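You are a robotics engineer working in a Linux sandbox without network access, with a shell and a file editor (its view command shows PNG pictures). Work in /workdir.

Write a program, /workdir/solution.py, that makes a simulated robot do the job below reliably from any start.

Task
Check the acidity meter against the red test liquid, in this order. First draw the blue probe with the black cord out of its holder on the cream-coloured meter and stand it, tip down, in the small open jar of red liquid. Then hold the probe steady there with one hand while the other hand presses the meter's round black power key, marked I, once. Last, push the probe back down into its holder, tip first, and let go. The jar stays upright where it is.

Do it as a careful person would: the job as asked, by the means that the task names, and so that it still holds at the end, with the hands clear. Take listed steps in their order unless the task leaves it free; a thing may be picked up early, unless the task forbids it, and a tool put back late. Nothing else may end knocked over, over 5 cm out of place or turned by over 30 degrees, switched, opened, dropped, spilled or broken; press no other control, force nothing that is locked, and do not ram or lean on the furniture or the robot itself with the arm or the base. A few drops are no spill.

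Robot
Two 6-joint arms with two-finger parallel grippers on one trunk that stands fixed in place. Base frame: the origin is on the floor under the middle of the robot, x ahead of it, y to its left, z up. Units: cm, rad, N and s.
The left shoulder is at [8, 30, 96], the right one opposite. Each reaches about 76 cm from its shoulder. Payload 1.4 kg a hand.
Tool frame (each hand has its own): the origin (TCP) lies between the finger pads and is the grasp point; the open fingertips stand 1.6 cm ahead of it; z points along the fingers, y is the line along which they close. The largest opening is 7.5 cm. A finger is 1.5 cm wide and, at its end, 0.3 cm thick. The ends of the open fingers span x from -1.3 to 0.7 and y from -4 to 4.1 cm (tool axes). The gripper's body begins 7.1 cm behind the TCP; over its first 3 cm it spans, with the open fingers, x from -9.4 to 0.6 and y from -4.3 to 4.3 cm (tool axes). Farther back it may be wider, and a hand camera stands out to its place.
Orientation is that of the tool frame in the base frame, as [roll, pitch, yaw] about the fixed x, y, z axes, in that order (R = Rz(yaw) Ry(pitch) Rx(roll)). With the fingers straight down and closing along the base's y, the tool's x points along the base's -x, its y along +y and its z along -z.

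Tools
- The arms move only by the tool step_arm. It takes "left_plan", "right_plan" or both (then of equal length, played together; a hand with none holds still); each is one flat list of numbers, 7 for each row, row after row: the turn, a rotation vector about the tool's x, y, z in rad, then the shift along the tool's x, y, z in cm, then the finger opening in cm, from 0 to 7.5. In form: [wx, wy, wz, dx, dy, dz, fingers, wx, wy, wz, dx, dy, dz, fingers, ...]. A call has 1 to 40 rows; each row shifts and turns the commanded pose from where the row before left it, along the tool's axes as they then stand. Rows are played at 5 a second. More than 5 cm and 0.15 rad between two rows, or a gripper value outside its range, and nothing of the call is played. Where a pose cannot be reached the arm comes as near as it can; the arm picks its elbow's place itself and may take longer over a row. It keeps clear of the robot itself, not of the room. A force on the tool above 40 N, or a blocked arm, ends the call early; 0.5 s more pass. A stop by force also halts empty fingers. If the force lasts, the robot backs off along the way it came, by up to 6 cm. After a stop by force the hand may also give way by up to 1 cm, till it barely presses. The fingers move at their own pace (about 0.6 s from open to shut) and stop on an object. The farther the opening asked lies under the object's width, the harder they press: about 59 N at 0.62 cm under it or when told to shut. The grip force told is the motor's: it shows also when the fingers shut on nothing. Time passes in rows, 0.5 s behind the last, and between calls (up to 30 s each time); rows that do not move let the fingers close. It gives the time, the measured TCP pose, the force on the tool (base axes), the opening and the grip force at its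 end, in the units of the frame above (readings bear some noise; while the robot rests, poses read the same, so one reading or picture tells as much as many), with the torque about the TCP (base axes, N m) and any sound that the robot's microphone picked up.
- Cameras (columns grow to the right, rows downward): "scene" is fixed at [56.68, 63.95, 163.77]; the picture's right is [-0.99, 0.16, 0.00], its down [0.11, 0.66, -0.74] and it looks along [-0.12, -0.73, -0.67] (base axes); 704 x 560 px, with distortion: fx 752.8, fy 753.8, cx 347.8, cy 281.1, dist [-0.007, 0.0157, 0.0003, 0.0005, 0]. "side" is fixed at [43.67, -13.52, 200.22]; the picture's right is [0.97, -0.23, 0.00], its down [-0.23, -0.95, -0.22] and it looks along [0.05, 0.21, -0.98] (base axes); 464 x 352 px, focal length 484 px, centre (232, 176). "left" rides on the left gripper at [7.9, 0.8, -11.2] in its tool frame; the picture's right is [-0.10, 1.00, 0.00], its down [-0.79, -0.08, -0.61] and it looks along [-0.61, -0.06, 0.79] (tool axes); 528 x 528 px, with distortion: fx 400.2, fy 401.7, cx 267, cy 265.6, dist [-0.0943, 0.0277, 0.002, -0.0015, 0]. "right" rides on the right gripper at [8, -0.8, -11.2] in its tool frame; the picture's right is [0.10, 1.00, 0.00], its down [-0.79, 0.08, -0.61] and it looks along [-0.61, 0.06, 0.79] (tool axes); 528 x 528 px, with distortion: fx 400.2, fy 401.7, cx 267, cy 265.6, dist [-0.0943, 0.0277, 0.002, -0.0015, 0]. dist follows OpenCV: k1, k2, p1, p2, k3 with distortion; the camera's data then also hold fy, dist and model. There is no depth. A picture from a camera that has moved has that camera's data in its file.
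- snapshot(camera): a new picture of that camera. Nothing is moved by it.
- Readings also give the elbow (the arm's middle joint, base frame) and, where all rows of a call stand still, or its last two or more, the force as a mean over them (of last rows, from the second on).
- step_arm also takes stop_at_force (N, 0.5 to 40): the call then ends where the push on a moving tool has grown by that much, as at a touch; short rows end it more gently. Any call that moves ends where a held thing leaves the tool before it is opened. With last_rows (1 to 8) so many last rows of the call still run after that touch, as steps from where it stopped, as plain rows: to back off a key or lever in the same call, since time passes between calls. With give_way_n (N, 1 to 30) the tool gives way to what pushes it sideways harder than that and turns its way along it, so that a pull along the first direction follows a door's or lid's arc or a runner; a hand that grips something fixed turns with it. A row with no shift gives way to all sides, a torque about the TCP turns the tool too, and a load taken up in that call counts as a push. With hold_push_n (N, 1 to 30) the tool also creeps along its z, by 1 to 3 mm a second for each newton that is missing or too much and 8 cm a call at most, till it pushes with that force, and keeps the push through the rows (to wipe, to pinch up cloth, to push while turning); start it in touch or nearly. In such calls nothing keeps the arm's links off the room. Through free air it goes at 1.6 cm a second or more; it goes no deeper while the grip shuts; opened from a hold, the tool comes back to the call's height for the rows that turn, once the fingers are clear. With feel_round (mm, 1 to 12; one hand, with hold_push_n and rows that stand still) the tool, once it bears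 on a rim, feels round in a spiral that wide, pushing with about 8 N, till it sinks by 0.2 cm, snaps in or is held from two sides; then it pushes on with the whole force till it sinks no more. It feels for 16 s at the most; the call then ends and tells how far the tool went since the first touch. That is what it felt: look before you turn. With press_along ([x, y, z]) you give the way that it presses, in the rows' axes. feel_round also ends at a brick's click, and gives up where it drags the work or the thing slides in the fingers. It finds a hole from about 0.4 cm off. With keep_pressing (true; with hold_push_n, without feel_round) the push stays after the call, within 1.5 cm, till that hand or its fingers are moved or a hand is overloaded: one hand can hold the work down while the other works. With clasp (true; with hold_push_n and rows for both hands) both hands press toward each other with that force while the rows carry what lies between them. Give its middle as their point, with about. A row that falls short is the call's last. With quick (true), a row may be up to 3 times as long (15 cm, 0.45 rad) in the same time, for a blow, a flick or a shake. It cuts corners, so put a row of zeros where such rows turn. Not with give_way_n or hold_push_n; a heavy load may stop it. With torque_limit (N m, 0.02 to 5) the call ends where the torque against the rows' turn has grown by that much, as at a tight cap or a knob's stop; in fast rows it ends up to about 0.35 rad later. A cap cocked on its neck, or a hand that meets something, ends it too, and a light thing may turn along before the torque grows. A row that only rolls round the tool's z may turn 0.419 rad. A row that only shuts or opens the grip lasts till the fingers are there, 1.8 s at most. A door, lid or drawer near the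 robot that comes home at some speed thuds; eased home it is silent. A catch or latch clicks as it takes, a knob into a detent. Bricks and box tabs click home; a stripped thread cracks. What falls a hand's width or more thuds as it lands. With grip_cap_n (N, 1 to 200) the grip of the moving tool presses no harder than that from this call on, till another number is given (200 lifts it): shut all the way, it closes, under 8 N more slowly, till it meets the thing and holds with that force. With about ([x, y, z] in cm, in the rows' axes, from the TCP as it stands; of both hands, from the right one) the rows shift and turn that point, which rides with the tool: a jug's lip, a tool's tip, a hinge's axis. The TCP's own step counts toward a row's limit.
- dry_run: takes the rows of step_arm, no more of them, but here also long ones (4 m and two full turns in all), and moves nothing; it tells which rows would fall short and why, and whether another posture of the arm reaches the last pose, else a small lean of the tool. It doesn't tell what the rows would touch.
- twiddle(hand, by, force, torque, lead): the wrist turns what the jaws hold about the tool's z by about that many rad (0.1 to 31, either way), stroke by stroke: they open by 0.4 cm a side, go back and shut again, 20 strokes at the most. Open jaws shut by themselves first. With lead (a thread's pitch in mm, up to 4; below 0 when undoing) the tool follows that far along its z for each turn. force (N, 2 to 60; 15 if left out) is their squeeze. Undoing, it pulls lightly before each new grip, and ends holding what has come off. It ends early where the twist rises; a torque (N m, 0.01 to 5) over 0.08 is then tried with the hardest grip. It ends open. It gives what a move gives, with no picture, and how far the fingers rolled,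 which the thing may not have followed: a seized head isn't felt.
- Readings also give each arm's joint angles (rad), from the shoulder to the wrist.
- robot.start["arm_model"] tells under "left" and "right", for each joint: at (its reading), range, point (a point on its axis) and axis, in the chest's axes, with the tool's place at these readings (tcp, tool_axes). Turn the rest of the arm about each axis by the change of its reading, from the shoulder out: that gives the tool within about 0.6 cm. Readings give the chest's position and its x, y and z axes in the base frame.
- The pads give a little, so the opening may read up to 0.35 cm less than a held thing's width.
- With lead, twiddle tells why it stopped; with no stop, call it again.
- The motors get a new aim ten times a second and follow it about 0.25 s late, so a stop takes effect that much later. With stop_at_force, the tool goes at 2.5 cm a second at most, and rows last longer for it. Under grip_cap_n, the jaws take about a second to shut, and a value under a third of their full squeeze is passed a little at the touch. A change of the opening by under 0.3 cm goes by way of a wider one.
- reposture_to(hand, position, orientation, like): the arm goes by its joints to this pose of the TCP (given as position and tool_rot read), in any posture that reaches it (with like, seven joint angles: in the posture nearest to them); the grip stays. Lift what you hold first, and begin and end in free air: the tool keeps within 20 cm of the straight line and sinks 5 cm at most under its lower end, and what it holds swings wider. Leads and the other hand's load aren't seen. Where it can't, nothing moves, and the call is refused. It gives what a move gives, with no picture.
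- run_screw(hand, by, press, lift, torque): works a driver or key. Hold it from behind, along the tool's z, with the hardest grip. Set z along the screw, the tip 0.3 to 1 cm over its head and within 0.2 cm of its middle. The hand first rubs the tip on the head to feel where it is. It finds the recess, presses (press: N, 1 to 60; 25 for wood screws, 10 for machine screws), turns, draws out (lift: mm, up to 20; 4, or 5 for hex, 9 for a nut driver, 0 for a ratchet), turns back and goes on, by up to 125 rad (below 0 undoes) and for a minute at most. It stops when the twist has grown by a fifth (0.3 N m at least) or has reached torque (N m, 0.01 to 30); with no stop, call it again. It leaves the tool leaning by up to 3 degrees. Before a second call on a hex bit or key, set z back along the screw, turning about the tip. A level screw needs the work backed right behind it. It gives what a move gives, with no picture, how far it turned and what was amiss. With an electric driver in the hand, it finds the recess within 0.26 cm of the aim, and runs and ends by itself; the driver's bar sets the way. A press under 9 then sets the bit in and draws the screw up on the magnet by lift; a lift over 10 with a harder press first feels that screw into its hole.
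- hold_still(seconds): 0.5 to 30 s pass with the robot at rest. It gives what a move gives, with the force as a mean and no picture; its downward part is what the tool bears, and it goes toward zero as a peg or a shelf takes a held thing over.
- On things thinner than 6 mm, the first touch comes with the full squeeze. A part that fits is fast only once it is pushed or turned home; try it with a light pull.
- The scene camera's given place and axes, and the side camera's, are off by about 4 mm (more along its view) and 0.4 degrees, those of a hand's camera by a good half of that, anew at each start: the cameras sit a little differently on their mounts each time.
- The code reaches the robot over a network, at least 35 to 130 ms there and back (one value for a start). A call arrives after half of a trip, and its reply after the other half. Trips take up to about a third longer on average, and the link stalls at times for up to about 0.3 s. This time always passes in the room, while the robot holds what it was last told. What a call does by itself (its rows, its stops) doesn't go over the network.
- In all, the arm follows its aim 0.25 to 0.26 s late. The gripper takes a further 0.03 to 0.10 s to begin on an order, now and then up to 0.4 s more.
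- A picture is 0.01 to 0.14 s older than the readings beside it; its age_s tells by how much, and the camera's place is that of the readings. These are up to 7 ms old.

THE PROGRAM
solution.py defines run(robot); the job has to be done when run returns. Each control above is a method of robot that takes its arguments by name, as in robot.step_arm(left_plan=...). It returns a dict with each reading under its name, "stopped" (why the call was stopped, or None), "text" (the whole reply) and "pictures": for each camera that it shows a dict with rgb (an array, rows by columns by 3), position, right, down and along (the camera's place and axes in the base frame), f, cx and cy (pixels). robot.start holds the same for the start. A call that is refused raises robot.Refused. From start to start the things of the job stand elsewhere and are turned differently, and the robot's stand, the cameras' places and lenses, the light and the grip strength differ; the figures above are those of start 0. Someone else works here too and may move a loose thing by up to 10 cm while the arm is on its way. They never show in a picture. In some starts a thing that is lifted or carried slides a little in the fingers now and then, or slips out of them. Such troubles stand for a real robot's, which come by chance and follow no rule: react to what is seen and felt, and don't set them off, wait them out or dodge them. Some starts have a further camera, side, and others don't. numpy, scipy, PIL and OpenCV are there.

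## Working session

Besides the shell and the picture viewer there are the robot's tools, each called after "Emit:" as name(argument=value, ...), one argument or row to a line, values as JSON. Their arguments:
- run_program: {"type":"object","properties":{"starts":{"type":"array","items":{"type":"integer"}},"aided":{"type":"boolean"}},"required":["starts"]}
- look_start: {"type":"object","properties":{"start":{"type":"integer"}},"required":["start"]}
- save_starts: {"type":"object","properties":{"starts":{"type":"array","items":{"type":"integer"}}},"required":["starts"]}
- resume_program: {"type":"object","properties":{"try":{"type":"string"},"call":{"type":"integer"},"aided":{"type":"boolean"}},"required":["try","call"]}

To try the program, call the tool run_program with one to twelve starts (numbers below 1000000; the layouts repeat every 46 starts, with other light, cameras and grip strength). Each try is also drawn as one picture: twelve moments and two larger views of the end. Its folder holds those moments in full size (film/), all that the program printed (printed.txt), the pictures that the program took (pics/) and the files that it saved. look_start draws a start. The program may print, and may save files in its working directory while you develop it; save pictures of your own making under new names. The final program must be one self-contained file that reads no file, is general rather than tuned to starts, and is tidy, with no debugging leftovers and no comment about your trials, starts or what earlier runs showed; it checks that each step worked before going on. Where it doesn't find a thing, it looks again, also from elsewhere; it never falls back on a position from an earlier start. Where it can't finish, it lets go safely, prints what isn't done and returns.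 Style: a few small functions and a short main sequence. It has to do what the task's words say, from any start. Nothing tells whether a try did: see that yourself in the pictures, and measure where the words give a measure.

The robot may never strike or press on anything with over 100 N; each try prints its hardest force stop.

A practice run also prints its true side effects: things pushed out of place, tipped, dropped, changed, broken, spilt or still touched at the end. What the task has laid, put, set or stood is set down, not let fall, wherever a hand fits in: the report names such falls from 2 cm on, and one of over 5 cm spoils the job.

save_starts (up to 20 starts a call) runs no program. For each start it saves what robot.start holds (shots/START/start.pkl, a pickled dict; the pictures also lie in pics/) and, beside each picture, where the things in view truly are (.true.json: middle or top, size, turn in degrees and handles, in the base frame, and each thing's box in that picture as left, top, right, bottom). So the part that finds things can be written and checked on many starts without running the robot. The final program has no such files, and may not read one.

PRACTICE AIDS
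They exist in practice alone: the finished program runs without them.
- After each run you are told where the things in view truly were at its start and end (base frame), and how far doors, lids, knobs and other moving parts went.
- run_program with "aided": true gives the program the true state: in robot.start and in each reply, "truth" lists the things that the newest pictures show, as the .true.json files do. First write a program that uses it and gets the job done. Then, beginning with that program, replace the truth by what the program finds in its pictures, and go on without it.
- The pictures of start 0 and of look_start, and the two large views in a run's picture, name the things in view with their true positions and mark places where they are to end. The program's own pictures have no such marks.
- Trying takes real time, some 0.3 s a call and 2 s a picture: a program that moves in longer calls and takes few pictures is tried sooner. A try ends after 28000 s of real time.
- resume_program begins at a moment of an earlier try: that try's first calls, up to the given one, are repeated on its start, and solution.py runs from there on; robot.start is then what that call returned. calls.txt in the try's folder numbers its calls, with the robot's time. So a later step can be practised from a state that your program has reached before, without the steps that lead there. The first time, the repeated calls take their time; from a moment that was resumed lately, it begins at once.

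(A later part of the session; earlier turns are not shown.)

Emit:
run_program(
  starts=[1472,1473,1475,1476,1478,1480,1482,1484,1489,1499,1506,1513],
)

```text
start 1472: the program ran to its end; ended at 276 s after 165 calls; force stops 0; side effects: none; picture: runs/044_start1472/film.png
truly, at the start (base frame, cm): meter probe middle [68.5, -2.4, 98.5], turned -90.0 degrees; red buffer jar middle [52.9, 13.9, 93.7], turned -135.0 degrees; meter power key middle [64.5, -7.5, 93.4], slid to -0.0 (shut 0.0, open 0.2); probe holder top [68.5, -2.4, 90.9], turned -90.0 degrees; tube clamp lever middle [37.4, -58.5, 101.0], turned to -0.0 degrees (shut 0.0, open 70.0); yellow screw cap middle [47.0, 40.0, 97.1], turned -90.0 degrees; red screw cap middle [42.0, 19.0, 90.7], turned -90.0 degrees; tube connector middle [34.7, -57.9, 90.7], turned -52.0 degrees; yellow buffer jar middle [47.0, 40.0, 93.7], turned -90.0 degrees; pump direction switch middle [41.3, -59.5, 103.9], turned to 0.0 degrees (shut -25.0, open 25.0); pump track shoe middle [38.4, -64.5, 99.5], slid to -0.0 (shut 0.0, open 0.6); pump rotor middle [38.7, -64.4, 96.2], turned to 0.0 degrees (shut 0.0, open 360.0); white screw cap middle [45.0, 50.0, 97.1], turned -90.0 degrees; sample jar middle [45.0, 50.0, 93.7], turned -90.0 degrees; peristaltic pump middle [46.4, -62.0, 98.2], turned -73.0 degrees; feed tube middle [32.4, -72.0, 94.7]
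truly, at the end (base frame, cm): meter probe middle [68.3, -2.4, 98.5], turned -91.0 degrees; red buffer jar middle [52.9, 13.9, 93.7], turned -135.0 degrees; meter power key middle [64.5, -7.4, 93.4], slid to -0.0 (shut 0.0, open 0.2); probe holder top [68.5, -2.3, 90.9], turned -90.0 degrees; tube clamp lever middle [37.4, -58.5, 101.0], turned to -0.0 degrees (shut 0.0, open 70.0); pump direction switch middle [41.3, -59.5, 103.9], turned to 0.0 degrees (shut -25.0, open 25.0); yellow screw cap middle [47.0, 40.0, 97.1], turned -90.0 degrees; white screw cap middle [45.0, 50.0, 97.1], turned -90.0 degrees; pump inlet tube middle [36.5, -57.2, 93.3]; green test lead middle [53.6, -46.7, 109.5]; yellow buffer jar middle [47.0, 40.0, 93.7], turned -90.0 degrees; tube connector middle [34.7, -57.9, 90.7], turned -52.0 degrees; sample jar middle [45.0, 50.0, 93.7], turned -90.0 degrees; pump track shoe middle [38.4, -64.5, 99.5], slid to -0.0 (shut 0.0, open 0.6); green crocodile clip middle [43.8, -65.4, 118.7], turned -90.0 degrees; pump rotor middle [38.7, -64.4, 96.2], turned to 0.0 degrees (shut 0.0, open 360.0)
truly, parts that move: meter power key slides from 0 (shut) to 2 (open) mm: -0 at the start, -0 to 0.6 on the way, -0 at the end; tube clamp lever turns from 0 (shut) to 70 (open) degrees: -0 at the start, -0 to -0 on the way, -0 at the end; pump direction switch turns from -25 (shut) to 25 (open) degrees: 0 at the start, 0 to 0 on the way, 0 at the end; pump track shoe slides from 0 (shut) to 6 (open) mm: -0 at the start, -0 to -0 on the way, -0 at the end; pump rotor turns from 0 (shut) to 360 (open) degrees: 0 at the start, 0 to 0 on the way, 0 at the end; calibration key slides from 0 (shut) to 2 (open) mm: -0 at the start, -0 to -0 on the way, -0 at the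 end; dial turns from 0 (shut) to 355 (open) degrees: 0 at the start, 0 to 0 on the way, 0 at the end; supply power switch turns from -12 (shut) to 12 (open) degrees: -12 at the start, -12 to -12 on the way, -12 at the end

start 1473: the program ran to its end; ended at 273 s after 160 calls; force stops 0; side effects: none; picture: runs/044_start1473/film.png
truly, at the start (base frame, cm): meter probe middle [68.5, 7.6, 98.5], turned -90.0 degrees; red buffer jar middle [48.7, 22.3, 93.7], turned -170.0 degrees; meter power key middle [64.5, 2.5, 93.4], slid to -0.0 (shut 0.0, open 0.2); probe holder top [68.5, 7.6, 90.9], turned -90.0 degrees; tube clamp lever middle [37.4, -48.5, 101.0], turned to -0.0 degrees (shut 0.0, open 70.0); pump inlet tube middle [36.5, -47.2, 93.3]; tube connector middle [34.7, -47.9, 90.7], turned -52.0 degrees; red screw cap middle [42.0, 29.0, 90.7], turned -90.0 degrees; pump track shoe middle [38.4, -54.5, 99.5], slid to -0.0 (shut 0.0, open 0.6); pump direction switch middle [41.3, -49.5, 103.9], turned to 0.0 degrees (shut -25.0, open 25.0); pump rotor middle [38.7, -54.4, 96.2], turned to 0.0 degrees (shut 0.0, open 360.0); feed tube middle [32.4, -62.0, 94.7]; cell feed line middle [39.4, -61.7, 102.2]; flow cell middle [40.1, -59.7, 114.3], turned -90.0 degrees; peristaltic pump middle [46.4, -52.0, 98.2], turned -73.0 degrees; yellow screw cap middle [47.0, 50.0, 97.1], turned -90.0 degrees
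truly, at the end (base frame, cm): meter probe middle [68.3, 7.6, 98.5], turned -93.0 degrees; red buffer jar middle [48.7, 22.3, 93.7], turned -170.0 degrees; meter power key middle [64.5, 2.6, 93.4], slid to -0.0 (shut 0.0, open 0.2); probe holder top [68.5, 7.7, 90.9], turned -90.0 degrees; tube clamp lever middle [37.4, -48.5, 101.0], turned to -0.0 degrees (shut 0.0, open 70.0); pump direction switch middle [41.3, -49.5, 103.9], turned to 0.0 degrees (shut -25.0, open 25.0); green crocodile clip middle [43.8, -55.4, 118.7], turned -90.0 degrees; pump track shoe middle [38.4, -54.5, 99.5], slid to -0.0 (shut 0.0, open 0.6); pump inlet tube middle [36.5, -47.2, 93.3]; flow cell middle [40.1, -59.7, 114.3], turned -90.0 degrees; tube connector middle [34.7, -47.9, 90.7], turned -52.0 degrees; pump rotor middle [38.7, -54.4, 96.2], turned to 0.0 degrees (shut 0.0, open 360.0); pump speed knob middle [43.8, -56.6, 104.1], turned to 135.0 degrees (shut 0.0, open 270.0); cell feed line middle [39.4, -61.7, 102.2]; green test lead middle [53.6, -36.7, 109.5]; peristaltic pump middle [46.4, -52.0, 98.2], turned -73.0 degrees
truly, parts that move: meter power key slides from 0 (shut) to 2 (open) mm: -0 at the start, -0 to 0.7 on the way, -0 at the end; tube clamp lever turns from 0 (shut) to 70 (open) degrees: -0 at the start, -0 to -0 on the way, -0 at the end; pump track shoe slides from 0 (shut) to 6 (open) mm: -0 at the start, -0 to -0 on the way, -0 at the end; pump direction switch turns from -25 (shut) to 25 (open) degrees: 0 at the start, 0 to 0 on the way, 0 at the end; pump rotor turns from 0 (shut) to 360 (open) degrees: 0 at the start, 0 to 0 on the way, 0 at the end; calibration key slides from 0 (shut) to 2 (open) mm: -0 at the start, -0 to -0 on the way, -0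 at the end; supply power switch turns from -12 (shut) to 12 (open) degrees: -12 at the start, -12 to -12 on the way, -12 at the end; output key slides from 0 (shut) to 2 (open) mm: -0 at the start, -0 to -0 on the way, -0 at the end

start 1475: the program ran to its end; ended at 404 s after 224 calls; force stops 0; side effects: none; picture: runs/044_start1475/film.png
truly, at the start (base frame, cm): meter probe middle [78.5, -2.4, 98.5], turned -90.0 degrees; red buffer jar middle [44.4, 5.5, 93.7], turned -151.0 degrees; meter power key middle [74.5, -7.5, 93.4], slid to -0.0 (shut 0.0, open 0.2); probe holder top [78.5, -2.4, 90.9], turned -90.0 degrees; red screw cap middle [52.0, 19.0, 90.7], turned -90.0 degrees; yellow buffer jar middle [57.0, 40.0, 93.7], turned -90.0 degrees; yellow screw cap middle [57.0, 40.0, 97.1], turned -90.0 degrees; sample jar middle [55.0, 50.0, 93.7], turned -90.0 degrees; white screw cap middle [55.0, 50.0, 97.1], turned -90.0 degrees; tube clamp lever middle [47.4, -58.5, 101.0], turned to -0.0 degrees (shut 0.0, open 70.0); current knob middle [69.1, -33.0, 93.6], turned to 0.0 degrees (shut 0.0, open 270.0); thumb nut middle [69.5, 30.0, 93.3], turned -90.0 degrees; thumb nut middle [69.5, 22.0, 93.3], turned -90.0 degrees; output key middle [70.0, -27.4, 93.6], slid to -0.0 (shut 0.0, open 0.2); supply power switch middle [69.8, -23.8, 93.5], turned to -12.0 degrees (shut -12.0, open 12.0); counter zero key middle [70.0, -34.2, 98.3], slid to -0.0 (shut 0.0, open 0.2)
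truly, at the end (base frame, cm): meter probe middle [78.3, -2.4, 98.5], turned -104.0 degrees; red buffer jar middle [44.5, 5.5, 93.7], turned -151.0 degrees; meter power key middle [74.5, -7.7, 93.4], slid to -0.0 (shut 0.0, open 0.2); probe holder top [78.2, -2.4, 90.9], turned -88.0 degrees; tube clamp lever middle [47.4, -58.5, 101.0], turned to -0.0 degrees (shut 0.0, open 70.0); pump direction switch middle [51.3, -59.5, 103.9], turned to 0.0 degrees (shut -25.0, open 25.0); pump inlet tube middle [46.5, -57.2, 93.3]; tube connector middle [44.7, -57.9, 90.7], turned -52.0 degrees; white screw cap middle [55.0, 50.0, 97.1], turned -90.0 degrees; yellow screw cap middle [57.0, 40.0, 97.1], turned -90.0 degrees; pump track shoe middle [48.4, -64.5, 99.5], slid to -0.0 (shut 0.0, open 0.6); sample jar middle [55.0, 50.0, 93.7], turned -90.0 degrees; yellow buffer jar middle [57.0, 40.0, 93.7], turned -90.0 degrees; pump rotor middle [48.7, -64.4, 96.2], turned to 0.0 degrees (shut 0.0, open 360.0); flow cell middle [50.1, -69.7, 114.3], turned -90.0 degrees; green test lead middle [63.6, -46.7, 109.5]
truly, parts that move: meter power key slides from 0 (shut) to 2 (open) mm: -0 at the start, -0 to 0.7 on the way, -0 at the end; tube clamp lever turns from 0 (shut) to 70 (open) degrees: -0 at the start, -0 to -0 on the way, -0 at the end; current knob turns from 0 (shut) to 270 (open) degrees: 0 at the start, 0 to 0 on the way, 0 at the end; output key slides from 0 (shut) to 2 (open) mm: -0 at the start, -0 to -0 on the way, -0 at the end; supply power switch turns from -12 (shut) to 12 (open) degrees: -12 at the start, -12 to -12 on the way, -12 at the end; counter zero key slides from 0 (shut) to 2 (open) mm: -0 at the start, -0 to -0 on the way, -0 at the end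; pump speed knob turns from 0 (shut) to 270 (open) degrees: 135 at the start, 135 to 135 on the way, 135 at the end; calibration key slides from 0 (shut) to 2 (open) mm: -0 at the start, -0 to -0 on the way, -0 at the end

start 1476: the program ran to its end; ended at 362 s after 214 calls; force stops 0; side effects: none; picture: runs/044_start1476/film.png
truly, at the start (base frame, cm): meter probe middle [73.5, -7.4, 98.5], turned -90.0 degrees; red buffer jar middle [60.6, -1.9, 93.7], turned 102.0 degrees; meter power key middle [69.5, -12.5, 93.4], slid to -0.0 (shut 0.0, open 0.2); probe holder top [73.5, -7.4, 90.9], turned -90.0 degrees; yellow buffer jar middle [52.0, 35.0, 93.7], turned -90.0 degrees; red screw cap middle [47.0, 14.0, 90.7], turned -90.0 degrees; yellow screw cap middle [52.0, 35.0, 97.1], turned -90.0 degrees; sample jar middle [50.0, 45.0, 93.7], turned -90.0 degrees; white screw cap middle [50.0, 45.0, 97.1], turned -90.0 degrees; thumb nut middle [64.5, 25.0, 93.3], turned -90.0 degrees; supply power switch middle [64.8, -28.8, 93.5], turned to -12.0 degrees (shut -12.0, open 12.0); current knob middle [64.1, -38.0, 93.6], turned to 0.0 degrees (shut 0.0, open 270.0); output key middle [65.0, -32.4, 93.6], slid to -0.0 (shut 0.0, open 0.2); thumb nut middle [64.5, 17.0, 93.3], turned -90.0 degrees; counter zero key middle [65.0, -39.2, 98.3], slid to -0.0 (shut 0.0, open 0.2); bench scale tare button middle [66.1, 42.6, 91.9], slid to -0.0 (shut 0.0, open 0.2)
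truly, at the end (base frame, cm): meter probe middle [73.6, -7.4, 98.5], turned -93.0 degrees; red buffer jar middle [60.6, -1.9, 93.7], turned 102.0 degrees; meter power key middle [69.5, -12.5, 93.4], slid to -0.0 (shut 0.0, open 0.2); probe holder top [73.4, -7.4, 90.9], turned -90.0 degrees; white screw cap middle [50.0, 45.0, 97.1], turned -90.0 degrees; tube clamp lever middle [42.4, -63.5, 101.0], turned to -0.0 degrees (shut 0.0, open 70.0); yellow screw cap middle [52.0, 35.0, 97.1], turned -90.0 degrees; sample jar middle [50.0, 45.0, 93.7], turned -90.0 degrees; pump direction switch middle [46.3, -64.5, 103.9], turned to 0.0 degrees (shut -25.0, open 25.0); yellow buffer jar middle [52.0, 35.0, 93.7], turned -90.0 degrees; pump inlet tube middle [41.5, -62.2, 93.3]; tube connector middle [39.7, -62.9, 90.7], turned -52.0 degrees; green test lead middle [58.6, -51.7, 109.5]; pump track shoe middle [43.4, -69.5, 99.5], slid to -0.0 (shut 0.0, open 0.6); green crocodile clip middle [48.8, -70.4, 118.7], turned -90.0 degrees; pump rotor middle [43.7, -69.4, 96.2], turned to 0.0 degrees (shut 0.0, open 360.0)
truly, parts that move: meter power key slides from 0 (shut) to 2 (open) mm: -0 at the start, -0 to 0.6 on the way, -0 at the end; supply power switch turns from -12 (shut) to 12 (open) degrees: -12 at the start, -12 to -12 on the way, -12 at the end; current knob turns from 0 (shut) to 270 (open) degrees: 0 at the start, 0 to 0 on the way, 0 at the end; output key slides from 0 (shut) to 2 (open) mm: -0 at the start, -0 to -0 on the way, -0 at the end; counter zero key slides from 0 (shut) to 2 (open) mm: -0 at the start, -0 to -0 on the way, -0 at the end; bench scale tare button slides from 0 (shut) to 2 (open) mm: -0 at the start, -0 to -0 on the way, -0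 at the end; tube clamp lever turns from 0 (shut) to 70 (open) degrees: -0 at the start, -0 to -0 on the way, -0 at the end; calibration key slides from 0 (shut) to 2 (open) mm: -0 at the start, -0 to -0 on the way, -0 at the end

start 1478: the program ran to its end; ended at 287 s after 171 calls; force stops 0; side effects: none; picture: runs/044_start1478/film.png
truly, at the start (base frame, cm): meter probe middle [68.5, -12.4, 98.5], turned -90.0 degrees; red buffer jar middle [49.9, 8.8, 93.7], turned -91.0 degrees; meter power key middle [64.5, -17.5, 93.4], slid to -0.0 (shut 0.0, open 0.2); probe holder top [68.5, -12.4, 90.9], turned -90.0 degrees; yellow screw cap middle [47.0, 30.0, 97.1], turned -90.0 degrees; white screw cap middle [45.0, 40.0, 97.1], turned -90.0 degrees; yellow buffer jar middle [47.0, 30.0, 93.7], turned -90.0 degrees; sample jar middle [45.0, 40.0, 93.7], turned -90.0 degrees; tube clamp lever middle [37.4, -68.5, 101.0], turned to -0.0 degrees (shut 0.0, open 70.0); pump inlet tube middle [36.5, -67.2, 93.3]; red screw cap middle [42.0, 9.0, 90.7], turned -90.0 degrees; pump direction switch middle [41.3, -69.5, 103.9], turned to 0.0 degrees (shut -25.0, open 25.0); thumb nut middle [59.5, 20.0, 93.3], turned -90.0 degrees; green test lead middle [53.6, -56.7, 109.5]; bench scale tare button middle [61.1, 37.6, 91.9], slid to -0.0 (shut 0.0, open 0.2); peristaltic pump middle [46.4, -72.0, 98.2], turned -73.0 degrees
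truly, at the end (base frame, cm): meter probe middle [68.5, -12.6, 98.5], turned -80.0 degrees; red buffer jar middle [49.9, 8.8, 93.7], turned -91.0 degrees; meter power key middle [64.5, -17.5, 93.4], slid to -0.0 (shut 0.0, open 0.2); probe holder top [68.4, -12.4, 90.9], turned -90.0 degrees; white screw cap middle [45.0, 40.0, 97.1], turned -90.0 degrees; sample jar middle [45.0, 40.0, 93.7], turned -90.0 degrees; yellow screw cap middle [47.0, 30.0, 97.1], turned -90.0 degrees; yellow buffer jar middle [47.0, 30.0, 93.7], turned -90.0 degrees; tube clamp lever middle [37.4, -68.5, 101.0], turned to -0.0 degrees (shut 0.0, open 70.0); green test lead middle [53.6, -56.7, 109.5]; pump direction switch middle [41.3, -69.5, 103.9], turned to 0.0 degrees (shut -25.0, open 25.0); pump inlet tube middle [36.5, -67.2, 93.3]; tube connector middle [34.7, -67.9, 90.7], turned -52.0 degrees; counter zero key middle [60.0, -44.2, 98.3], slid to -0.0 (shut 0.0, open 0.2); green crocodile clip middle [43.8, -75.4, 118.7], turned -90.0 degrees; green banana plug middle [62.7, -40.2, 102.5], turned -90.0 degrees
truly, parts that move: meter power key slides from 0 (shut) to 2 (open) mm: -0 at the start, -0 to 0.6 on the way, -0 at the end; tube clamp lever turns from 0 (shut) to 70 (open) degrees: -0 at the start, -0 to -0 on the way, -0 at the end; pump direction switch turns from -25 (shut) to 25 (open) degrees: 0 at the start, 0 to 0 on the way, 0 at the end; bench scale tare button slides from 0 (shut) to 2 (open) mm: -0 at the start, -0 to -0 on the way, -0 at the end; pump speed knob turns from 0 (shut) to 270 (open) degrees: 135 at the start, 135 to 135 on the way, 135 at the end; counter zero key slides from 0 (shut) to 2 (open) mm: -0 at the start, -0 to -0 on the way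, -0 at the end; current knob turns from 0 (shut) to 270 (open) degrees: 0 at the start, 0 to 0 on the way, 0 at the end; calibration key slides from 0 (shut) to 2 (open) mm: -0 at the start, -0 to -0 on the way, -0 at the end

start 1480: the program ran to its end; ended at 320 s after 191 calls; force stops 0; side effects: none; picture: runs/044_start1480/film.png
truly, at the start (base frame, cm): meter probe middle [73.5, 2.6, 98.5], turned -90.0 degrees; red buffer jar middle [43.5, 1.9, 93.7], turned 132.0 degrees; meter power key middle [69.5, -2.5, 93.4], slid to -0.0 (shut 0.0, open 0.2); probe holder top [73.5, 2.6, 90.9], turned -90.0 degrees; red screw cap middle [47.0, 24.0, 90.7], turned -90.0 degrees; yellow buffer jar middle [52.0, 45.0, 93.7], turned -90.0 degrees; yellow screw cap middle [52.0, 45.0, 97.1], turned -90.0 degrees; tube clamp lever middle [42.4, -53.5, 101.0], turned to -0.0 degrees (shut 0.0, open 70.0); sample jar middle [50.0, 55.0, 93.7], turned -90.0 degrees; white screw cap middle [50.0, 55.0, 97.1], turned -90.0 degrees; current knob middle [64.1, -28.0, 93.6], turned to 0.0 degrees (shut 0.0, open 270.0); thumb nut middle [64.5, 27.0, 93.3], turned -90.0 degrees; thumb nut middle [64.5, 35.0, 93.3], turned -90.0 degrees; peristaltic pump middle [51.4, -57.0, 98.2], turned -73.0 degrees; supply power switch middle [64.8, -18.8, 93.5], turned to -12.0 degrees (shut -12.0, open 12.0); green test lead middle [58.6, -41.7, 109.5]
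truly, at the end (base frame, cm): meter probe middle [73.5, 2.9, 98.5], turned -87.0 degrees; red buffer jar middle [43.6, 1.9, 93.7], turned 132.0 degrees; meter power key middle [69.6, -2.4, 93.4], slid to -0.0 (shut 0.0, open 0.2); probe holder top [73.5, 2.7, 90.9], turned -90.0 degrees; tube clamp lever middle [42.4, -53.5, 101.0], turned to -0.0 degrees (shut 0.0, open 70.0); pump direction switch middle [46.3, -54.5, 103.9], turned to 0.0 degrees (shut -25.0, open 25.0); pump inlet tube middle [41.5, -52.2, 93.3]; pump track shoe middle [43.4, -59.5, 99.5], slid to -0.0 (shut 0.0, open 0.6); tube connector middle [39.7, -52.9, 90.7], turned -52.0 degrees; green crocodile clip middle [48.8, -60.4, 118.7], turned -90.0 degrees; flow cell middle [45.1, -64.7, 114.3], turned -90.0 degrees; pump rotor middle [43.7, -59.4, 96.2], turned to 0.0 degrees (shut 0.0, open 360.0); yellow screw cap middle [52.0, 45.0, 97.1], turned -90.0 degrees; pump speed knob middle [48.8, -61.6, 104.1], turned to 135.0 degrees (shut 0.0, open 270.0); yellow crocodile clip middle [44.2, -68.0, 119.6], turned -90.0 degrees; white screw cap middle [50.0, 55.0, 97.1], turned -90.0 degrees
truly, parts that move: meter power key slides from 0 (shut) to 2 (open) mm: -0 at the start, -0 to 0.6 on the way, -0 at the end; tube clamp lever turns from 0 (shut) to 70 (open) degrees: -0 at the start, -0 to -0 on the way, -0 at the end; current knob turns from 0 (shut) to 270 (open) degrees: 0 at the start, 0 to 0 on the way, 0 at the end; supply power switch turns from -12 (shut) to 12 (open) degrees: -12 at the start, -12 to -12 on the way, -12 at the end; pump speed knob turns from 0 (shut) to 270 (open) degrees: 135 at the start, 135 to 135 on the way, 135 at the end; calibration key slides from 0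 (shut) to 2 (open) mm: -0 at the start, -0 to -0 on the way, -0 at the end; dial turns from 0 (shut) to 355 (open) degrees: 0 at the start, 0 to 0 on the way, 0 at the end; output key slides from 0 (shut) to 2 (open) mm: -0 at the start, -0 to -0 on the way, -0 at the end

start 1482: the program ran to its end; ended at 267 s after 162 calls; force stops 0; side effects: none; picture: runs/044_start1482/film.png
truly, at the start (base frame, cm): meter probe middle [68.5, -7.4, 98.5], turned -90.0 degrees; red buffer jar middle [49.8, -0.2, 93.7], turned -122.0 degrees; meter power key middle [64.5, -12.5, 93.4], slid to -0.0 (shut 0.0, open 0.2); probe holder top [68.5, -7.4, 90.9], turned -90.0 degrees; yellow screw cap middle [47.0, 35.0, 97.1], turned -90.0 degrees; yellow buffer jar middle [47.0, 35.0, 93.7], turned -90.0 degrees; white screw cap middle [45.0, 45.0, 97.1], turned -90.0 degrees; sample jar middle [45.0, 45.0, 93.7], turned -90.0 degrees; pump inlet tube middle [36.5, -62.2, 93.3]; red screw cap middle [42.0, 14.0, 90.7], turned -90.0 degrees; tube connector middle [34.7, -62.9, 90.7], turned -52.0 degrees; thumb nut middle [59.5, 25.0, 93.3], turned -90.0 degrees; green test lead middle [53.6, -51.7, 109.5]; peristaltic pump middle [46.4, -67.0, 98.2], turned -73.0 degrees; thumb nut middle [59.5, 17.0, 93.3], turned -90.0 degrees; feed tube middle [32.4, -77.0, 94.7]
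truly, at the end (base frame, cm): meter probe middle [68.5, -7.5, 98.5], turned -99.0 degrees; red buffer jar middle [49.8, -0.2, 93.7], turned -122.0 degrees; meter power key middle [64.5, -12.6, 93.4], slid to -0.0 (shut 0.0, open 0.2); probe holder top [68.5, -7.4, 90.9], turned -89.0 degrees; white screw cap middle [45.0, 45.0, 97.1], turned -90.0 degrees; yellow screw cap middle [47.0, 35.0, 97.1], turned -90.0 degrees; sample jar middle [45.0, 45.0, 93.7], turned -90.0 degrees; tube clamp lever middle [37.4, -63.5, 101.0], turned to -0.0 degrees (shut 0.0, open 70.0); yellow buffer jar middle [47.0, 35.0, 93.7], turned -90.0 degrees; pump direction switch middle [41.3, -64.5, 103.9], turned to 0.0 degrees (shut -25.0, open 25.0); green test lead middle [53.6, -51.7, 109.5]; pump inlet tube middle [36.5, -62.2, 93.3]; tube connector middle [34.7, -62.9, 90.7], turned -52.0 degrees; pump track shoe middle [38.4, -69.5, 99.5], slid to -0.0 (shut 0.0, open 0.6); pump rotor middle [38.7, -69.4, 96.2], turned to 0.0 degrees (shut 0.0, open 360.0); red screw cap middle [42.0, 14.0, 90.7], turned -90.0 degrees
truly, parts that move: meter power key slides from 0 (shut) to 2 (open) mm: -0 at the start, -0 to 0.7 on the way, -0 at the end; current knob turns from 0 (shut) to 270 (open) degrees: 0 at the start, 0 to 0 on the way, 0 at the end; calibration key slides from 0 (shut) to 2 (open) mm: -0 at the start, -0 to -0 on the way, -0 at the end; dial turns from 0 (shut) to 355 (open) degrees: 0 at the start, 0 to 0 on the way, 0 at the end; supply power switch turns from -12 (shut) to 12 (open) degrees: -12 at the start, -12 to -12 on the way, -12 at the end; output key slides from 0 (shut) to 2 (open) mm: -0 at the start, -0 to -0 on the way, -0 at the end; counter zero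 key slides from 0 (shut) to 2 (open) mm: -0 at the start, -0 to -0 on the way, -0 at the end; tube clamp lever turns from 0 (shut) to 70 (open) degrees: -0 at the start, -0 to -0 on the way, -0 at the end

start 1484: the program ran to its end; ended at 271 s after 157 calls; force stops 0; side effects: none; picture: runs/044_start1484/film.png
truly, at the start (base frame, cm): meter probe middle [68.5, -2.4, 98.5], turned -90.0 degrees; red buffer jar middle [48.4, 2.9, 93.7], turned -48.0 degrees; meter power key middle [64.5, -7.5, 93.4], slid to -0.0 (shut 0.0, open 0.2); probe holder top [68.5, -2.4, 90.9], turned -90.0 degrees; yellow screw cap middle [47.0, 40.0, 97.1], turned -90.0 degrees; red screw cap middle [42.0, 19.0, 90.7], turned -90.0 degrees; tube connector middle [34.7, -57.9, 90.7], turned -52.0 degrees; yellow buffer jar middle [47.0, 40.0, 93.7], turned -90.0 degrees; pump track shoe middle [38.4, -64.5, 99.5], slid to -0.0 (shut 0.0, open 0.6); pump rotor middle [38.7, -64.4, 96.2], turned to 0.0 degrees (shut 0.0, open 360.0); white screw cap middle [45.0, 50.0, 97.1], turned -90.0 degrees; sample jar middle [45.0, 50.0, 93.7], turned -90.0 degrees; feed tube middle [32.4, -72.0, 94.7]; peristaltic pump middle [46.4, -62.0, 98.2], turned -73.0 degrees; green test lead middle [53.6, -46.7, 109.5]; thumb nut middle [59.5, 30.0, 93.3], turned -90.0 degrees
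truly, at the end (base frame, cm): meter probe middle [68.4, -2.3, 98.5], turned -91.0 degrees; red buffer jar middle [48.4, 2.9, 93.7], turned -48.0 degrees; meter power key middle [64.5, -7.4, 93.4], slid to -0.0 (shut 0.0, open 0.2); probe holder top [68.4, -2.3, 90.9], turned -89.0 degrees; tube clamp lever middle [37.4, -58.5, 101.0], turned to -0.0 degrees (shut 0.0, open 70.0); pump direction switch middle [41.3, -59.5, 103.9], turned to 0.0 degrees (shut -25.0, open 25.0); white screw cap middle [45.0, 50.0, 97.1], turned -90.0 degrees; yellow screw cap middle [47.0, 40.0, 97.1], turned -90.0 degrees; pump inlet tube middle [36.5, -57.2, 93.3]; green test lead middle [53.6, -46.7, 109.5]; tube connector middle [34.7, -57.9, 90.7], turned -52.0 degrees; pump track shoe middle [38.4, -64.5, 99.5], slid to -0.0 (shut 0.0, open 0.6); sample jar middle [45.0, 50.0, 93.7], turned -90.0 degrees; yellow buffer jar middle [47.0, 40.0, 93.7], turned -90.0 degrees; pump rotor middle [38.7, -64.4, 96.2], turned to 0.0 degrees (shut 0.0, open 360.0); flow cell middle [40.1, -69.7, 114.3], turned -90.0 degrees
truly, parts that move: meter power key slides from 0 (shut) to 2 (open) mm: -0 at the start, -0 to 0.8 on the way, -0 at the end; pump track shoe slides from 0 (shut) to 6 (open) mm: -0 at the start, -0 to -0 on the way, -0 at the end; pump rotor turns from 0 (shut) to 360 (open) degrees: 0 at the start, 0 to 0 on the way, 0 at the end; current knob turns from 0 (shut) to 270 (open) degrees: 0 at the start, 0 to 0 on the way, 0 at the end; calibration key slides from 0 (shut) to 2 (open) mm: -0 at the start, -0 to -0 on the way, -0 at the end; dial turns from 0 (shut) to 355 (open) degrees: 0 at the start, 0 to 0 on the way, 0 at the end; supply power switch turns from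 -12 (shut) to 12 (open) degrees: -12 at the start, -12 to -12 on the way, -12 at the end; output key slides from 0 (shut) to 2 (open) mm: -0 at the start, -0 to -0 on the way, -0 at the end

start 1489: the program ran to its end; ended at 254 s after 152 calls; force stops 0; side effects: none; picture: runs/044_start1489/film.png
truly, at the start (base frame, cm): meter probe middle [73.5, -2.4, 98.5], turned -90.0 degrees; red buffer jar middle [54.4, 3.5, 93.7], turned -124.0 degrees; meter power key middle [69.5, -7.5, 93.4], slid to -0.0 (shut 0.0, open 0.2); probe holder top [73.5, -2.4, 90.9], turned -90.0 degrees; red screw cap middle [47.0, 19.0, 90.7], turned -90.0 degrees; yellow buffer jar middle [52.0, 40.0, 93.7], turned -90.0 degrees; yellow screw cap middle [52.0, 40.0, 97.1], turned -90.0 degrees; sample jar middle [50.0, 50.0, 93.7], turned -90.0 degrees; white screw cap middle [50.0, 50.0, 97.1], turned -90.0 degrees; pump inlet tube middle [41.5, -57.2, 93.3]; tube clamp lever middle [42.4, -58.5, 101.0], turned to -0.0 degrees (shut 0.0, open 70.0); current knob middle [64.1, -33.0, 93.6], turned to 0.0 degrees (shut 0.0, open 270.0); thumb nut middle [64.5, 30.0, 93.3], turned -90.0 degrees; output key middle [65.0, -27.4, 93.6], slid to -0.0 (shut 0.0, open 0.2); supply power switch middle [64.8, -23.8, 93.5], turned to -12.0 degrees (shut -12.0, open 12.0); thumb nut middle [64.5, 22.0, 93.3], turned -90.0 degrees
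truly, at the end (base frame, cm): meter probe middle [73.4, -2.4, 98.5], turned -98.0 degrees; red buffer jar middle [54.4, 3.5, 93.7], turned -124.0 degrees; meter power key middle [69.5, -7.5, 93.4], slid to -0.0 (shut 0.0, open 0.2); probe holder top [73.4, -2.3, 90.9], turned -89.0 degrees; tube clamp lever middle [42.4, -58.5, 101.0], turned to -0.0 degrees (shut 0.0, open 70.0); pump inlet tube middle [41.5, -57.2, 93.3]; yellow screw cap middle [52.0, 40.0, 97.1], turned -90.0 degrees; white screw cap middle [50.0, 50.0, 97.1], turned -90.0 degrees; tube connector middle [39.7, -57.9, 90.7], turned -52.0 degrees; pump track shoe middle [43.4, -64.5, 99.5], slid to -0.0 (shut 0.0, open 0.6); yellow buffer jar middle [52.0, 40.0, 93.7], turned -90.0 degrees; sample jar middle [50.0, 50.0, 93.7], turned -90.0 degrees; green test lead middle [58.6, -46.7, 109.5]; pump rotor middle [43.7, -64.4, 96.2], turned to 0.0 degrees (shut 0.0, open 360.0); flow cell middle [45.1, -69.7, 114.3], turned -90.0 degrees; pump speed knob middle [48.8, -66.6, 104.1], turned to 135.0 degrees (shut 0.0, open 270.0)
truly, parts that move: meter power key slides from 0 (shut) to 2 (open) mm: -0 at the start, -0 to 0.7 on the way, -0 at the end; tube clamp lever turns from 0 (shut) to 70 (open) degrees: -0 at the start, -0 to -0 on the way, -0 at the end; current knob turns from 0 (shut) to 270 (open) degrees: 0 at the start, 0 to 0 on the way, 0 at the end; output key slides from 0 (shut) to 2 (open) mm: -0 at the start, -0 to -0 on the way, -0 at the end; supply power switch turns from -12 (shut) to 12 (open) degrees: -12 at the start, -12 to -12 on the way, -12 at the end; counter zero key slides from 0 (shut) to 2 (open) mm: -0 at the start, -0 to -0 on the way, -0 at the end; pump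 speed knob turns from 0 (shut) to 270 (open) degrees: 135 at the start, 135 to 135 on the way, 135 at the end; calibration key slides from 0 (shut) to 2 (open) mm: -0 at the start, -0 to -0 on the way, -0 at the end

start 1499: the program ran to its end; ended at 427 s after 255 calls; force stops 0; side effects: none; picture: runs/044_start1499/film.png
truly, at the start (base frame, cm): meter probe middle [78.5, -2.4, 98.5], turned -90.0 degrees; red buffer jar middle [44.6, 12.9, 93.7], turned -92.0 degrees; meter power key middle [74.5, -7.5, 93.4], slid to -0.0 (shut 0.0, open 0.2); probe holder top [78.5, -2.4, 90.9], turned -90.0 degrees; red screw cap middle [52.0, 19.0, 90.7], turned -90.0 degrees; yellow buffer jar middle [57.0, 40.0, 93.7], turned -90.0 degrees; yellow screw cap middle [57.0, 40.0, 97.1], turned -90.0 degrees; sample jar middle [55.0, 50.0, 93.7], turned -90.0 degrees; white screw cap middle [55.0, 50.0, 97.1], turned -90.0 degrees; current knob middle [69.1, -33.0, 93.6], turned to 0.0 degrees (shut 0.0, open 270.0); thumb nut middle [69.5, 30.0, 93.3], turned -90.0 degrees; supply power switch middle [69.8, -23.8, 93.5], turned to -12.0 degrees (shut -12.0, open 12.0); thumb nut middle [69.5, 22.0, 93.3], turned -90.0 degrees; green test lead middle [63.6, -46.7, 109.5]; stained titanium electrode middle [71.6, 26.0, 92.2], turned -90.0 degrees; peristaltic pump middle [56.4, -62.0, 98.2], turned -73.0 degrees
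truly, at the end (base frame, cm): meter probe middle [78.4, -2.3, 98.5], turned -95.0 degrees; red buffer jar middle [44.7, 12.8, 93.7], turned -92.0 degrees; meter power key middle [74.5, -7.5, 93.4], slid to -0.0 (shut 0.0, open 0.2); probe holder top [78.4, -2.3, 90.9], turned -89.0 degrees; tube clamp lever middle [47.4, -58.5, 101.0], turned to -0.0 degrees (shut 0.0, open 70.0); pump direction switch middle [51.3, -59.5, 103.9], turned to 0.0 degrees (shut -25.0, open 25.0); pump inlet tube middle [46.5, -57.2, 93.3]; tube connector middle [44.7, -57.9, 90.7], turned -52.0 degrees; white screw cap middle [55.0, 50.0, 97.1], turned -90.0 degrees; yellow screw cap middle [57.0, 40.0, 97.1], turned -90.0 degrees; pump track shoe middle [48.4, -64.5, 99.5], slid to -0.0 (shut 0.0, open 0.6); sample jar middle [55.0, 50.0, 93.7], turned -90.0 degrees; pump rotor middle [48.7, -64.4, 96.2], turned to 0.0 degrees (shut 0.0, open 360.0); yellow buffer jar middle [57.0, 40.0, 93.7], turned -90.0 degrees; flow cell middle [50.1, -69.7, 114.3], turned -90.0 degrees; green test lead middle [63.6, -46.7, 109.5]
truly, parts that move: meter power key slides from 0 (shut) to 2 (open) mm: -0 at the start, -0 to 0.6 on the way, -0 at the end; current knob turns from 0 (shut) to 270 (open) degrees: 0 at the start, 0 to 0 on the way, 0 at the end; supply power switch turns from -12 (shut) to 12 (open) degrees: -12 at the start, -12 to -12 on the way, -12 at the end; calibration key slides from 0 (shut) to 2 (open) mm: -0 at the start, -0 to -0 on the way, -0 at the end; dial turns from 0 (shut) to 355 (open) degrees: 0 at the start, 0 to 0 on the way, -0 at the end; output key slides from 0 (shut) to 2 (open) mm: -0 at the start, -0 to -0 on the way, -0 at the end; tube clamp lever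 turns from 0 (shut) to 70 (open) degrees: -0 at the start, -0 to -0 on the way, -0 at the end; pump direction switch turns from -25 (shut) to 25 (open) degrees: 0 at the start, 0 to 0 on the way, 0 at the end

start 1506: the program ran to its end; ended at 272 s after 159 calls; force stops 0; side effects: none; picture: runs/044_start1506/film.png
truly, at the start (base frame, cm): meter probe middle [68.5, -2.4, 98.5], turned -90.0 degrees; red buffer jar middle [54.3, -5.7, 93.7], turned -175.0 degrees; meter power key middle [64.5, -7.5, 93.4], slid to -0.0 (shut 0.0, open 0.2); probe holder top [68.5, -2.4, 90.9], turned -90.0 degrees; tube clamp lever middle [37.4, -58.5, 101.0], turned to -0.0 degrees (shut 0.0, open 70.0); white screw cap middle [45.0, 50.0, 97.1], turned -90.0 degrees; pump track shoe middle [38.4, -64.5, 99.5], slid to -0.0 (shut 0.0, open 0.6); sample jar middle [45.0, 50.0, 93.7], turned -90.0 degrees; pump rotor middle [38.7, -64.4, 96.2], turned to 0.0 degrees (shut 0.0, open 360.0); yellow screw cap middle [47.0, 40.0, 97.1], turned -90.0 degrees; yellow buffer jar middle [47.0, 40.0, 93.7], turned -90.0 degrees; feed tube middle [32.4, -72.0, 94.7]; peristaltic pump middle [46.4, -62.0, 98.2], turned -73.0 degrees; tube connector middle [38.7, -71.7, 97.0], turned -96.0 degrees; flow cell middle [40.1, -69.7, 114.3], turned -90.0 degrees; green test lead middle [53.6, -46.7, 109.5]
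truly, at the end (base frame, cm): meter probe middle [68.6, -2.1, 98.5], turned -98.0 degrees; red buffer jar middle [54.3, -5.7, 93.7], turned -175.0 degrees; meter power key middle [64.6, -7.2, 93.4], slid to -0.0 (shut 0.0, open 0.2); probe holder top [68.6, -2.1, 90.9], turned -90.0 degrees; tube clamp lever middle [37.4, -58.5, 101.0], turned to -0.0 degrees (shut 0.0, open 70.0); pump direction switch middle [41.3, -59.5, 103.9], turned to 0.0 degrees (shut -25.0, open 25.0); yellow screw cap middle [47.0, 40.0, 97.1], turned -90.0 degrees; white screw cap middle [45.0, 50.0, 97.1], turned -90.0 degrees; pump inlet tube middle [36.5, -57.2, 93.3]; green crocodile clip middle [43.8, -65.4, 118.7], turned -90.0 degrees; green test lead middle [53.6, -46.7, 109.5]; yellow buffer jar middle [47.0, 40.0, 93.7], turned -90.0 degrees; sample jar middle [45.0, 50.0, 93.7], turned -90.0 degrees; pump track shoe middle [38.4, -64.5, 99.5], slid to -0.0 (shut 0.0, open 0.6); tube connector middle [34.7, -57.9, 90.7], turned -52.0 degrees; flow cell middle [40.1, -69.7, 114.3], turned -90.0 degrees
truly, parts that move: meter power key slides from 0 (shut) to 2 (open) mm: -0 at the start, -0 to 0.7 on the way, -0 at the end; tube clamp lever turns from 0 (shut) to 70 (open) degrees: -0 at the start, -0 to -0 on the way, -0 at the end; pump track shoe slides from 0 (shut) to 6 (open) mm: -0 at the start, -0 to -0 on the way, -0 at the end; pump rotor turns from 0 (shut) to 360 (open) degrees: 0 at the start, 0 to 0 on the way, 0 at the end; calibration key slides from 0 (shut) to 2 (open) mm: -0 at the start, -0 to -0 on the way, -0 at the end; dial turns from 0 (shut) to 355 (open) degrees: 0 at the start, 0 to 0 on the way, 0 at the end; supply power switch turns from -12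 (shut) to 12 (open) degrees: -12 at the start, -12 to -12 on the way, -12 at the end; output key slides from 0 (shut) to 2 (open) mm: -0 at the start, -0 to -0 on the way, -0 at the end

start 1513: the program ran to its end; ended at 353 s after 212 calls; force stops 0; side effects: none; picture: runs/044_start1513/film.png
truly, at the start (base frame, cm): meter probe middle [68.5, -22.4, 98.5], turned -90.0 degrees; red buffer jar middle [50.0, -10.7, 93.7], turned -83.0 degrees; meter power key middle [64.5, -27.5, 93.4], slid to -0.0 (shut 0.0, open 0.2); probe holder top [68.5, -22.4, 90.9], turned -90.0 degrees; white screw cap middle [45.0, 30.0, 97.1], turned -90.0 degrees; sample jar middle [45.0, 30.0, 93.7], turned -90.0 degrees; yellow screw cap middle [47.0, 20.0, 97.1], turned -90.0 degrees; yellow buffer jar middle [47.0, 20.0, 93.7], turned -90.0 degrees; bench scale tare button middle [61.1, 27.6, 91.9], slid to -0.0 (shut 0.0, open 0.2); heat knob middle [57.6, 46.0, 93.2], turned to 0.0 degrees (shut 0.0, open 270.0); red screw cap middle [42.0, -1.0, 90.7], turned -90.0 degrees; thumb nut middle [59.5, 10.0, 93.3], turned -90.0 degrees; green test lead middle [53.6, -66.7, 109.5]; current knob middle [59.1, -53.0, 93.6], turned to 0.0 degrees (shut 0.0, open 270.0); counter zero key middle [60.0, -54.2, 98.3], slid to -0.0 (shut 0.0, open 0.2); output key middle [60.0, -47.4, 93.6], slid to -0.0 (shut 0.0, open 0.2)
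truly, at the end (base frame, cm): meter probe middle [68.2, -22.5, 98.5], turned -97.0 degrees; red buffer jar middle [50.1, -10.6, 93.7], turned -83.0 degrees; meter power key middle [64.5, -27.5, 93.4], slid to -0.0 (shut 0.0, open 0.2); probe holder top [68.4, -22.4, 90.9], turned -89.0 degrees; white screw cap middle [45.0, 30.0, 97.1], turned -90.0 degrees; sample jar middle [45.0, 30.0, 93.7], turned -90.0 degrees; yellow screw cap middle [47.0, 20.0, 97.1], turned -90.0 degrees; yellow buffer jar middle [47.0, 20.0, 93.7], turned -90.0 degrees; green test lead middle [53.6, -66.7, 109.5]; heat knob middle [57.6, 46.0, 93.2], turned to 0.0 degrees (shut 0.0, open 270.0); green banana plug middle [62.7, -50.2, 102.5], turned -90.0 degrees; supply power switch middle [59.8, -43.8, 93.5], turned to -12.0 degrees (shut -12.0, open 12.0); counter zero key middle [60.0, -54.2, 98.3], slid to -0.0 (shut 0.0, open 0.2); output key middle [60.0, -47.4, 93.6], slid to -0.0 (shut 0.0, open 0.2); current knob middle [59.1, -53.0, 93.6], turned to 0.0 degrees (shut 0.0, open 270.0); yellow banana plug middle [64.5, -54.0, 102.5], turned -90.0 degrees
truly, parts that move: meter power key slides from 0 (shut) to 2 (open) mm: -0 at the start, -0 to 0.7 on the way, -0 at the end; bench scale tare button slides from 0 (shut) to 2 (open) mm: -0 at the start, -0 to -0 on the way, -0 at the end; heat knob turns from 0 (shut) to 270 (open) degrees: 0 at the start, 0 to 0 on the way, 0 at the end; current knob turns from 0 (shut) to 270 (open) degrees: 0 at the start, 0 to 0 on the way, 0 at the end; counter zero key slides from 0 (shut) to 2 (open) mm: -0 at the start, -0 to -0 on the way, -0 at the end; output key slides from 0 (shut) to 2 (open) mm: -0 at the start, -0 to -0 on the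 way, -0 at the end; calibration key slides from 0 (shut) to 2 (open) mm: -0 at the start, -0 to -0 on the way, -0 at the end; supply power switch turns from -12 (shut) to 12 (open) degrees: -12 at the start, -12 to -12 on the way, -12 at the end
```

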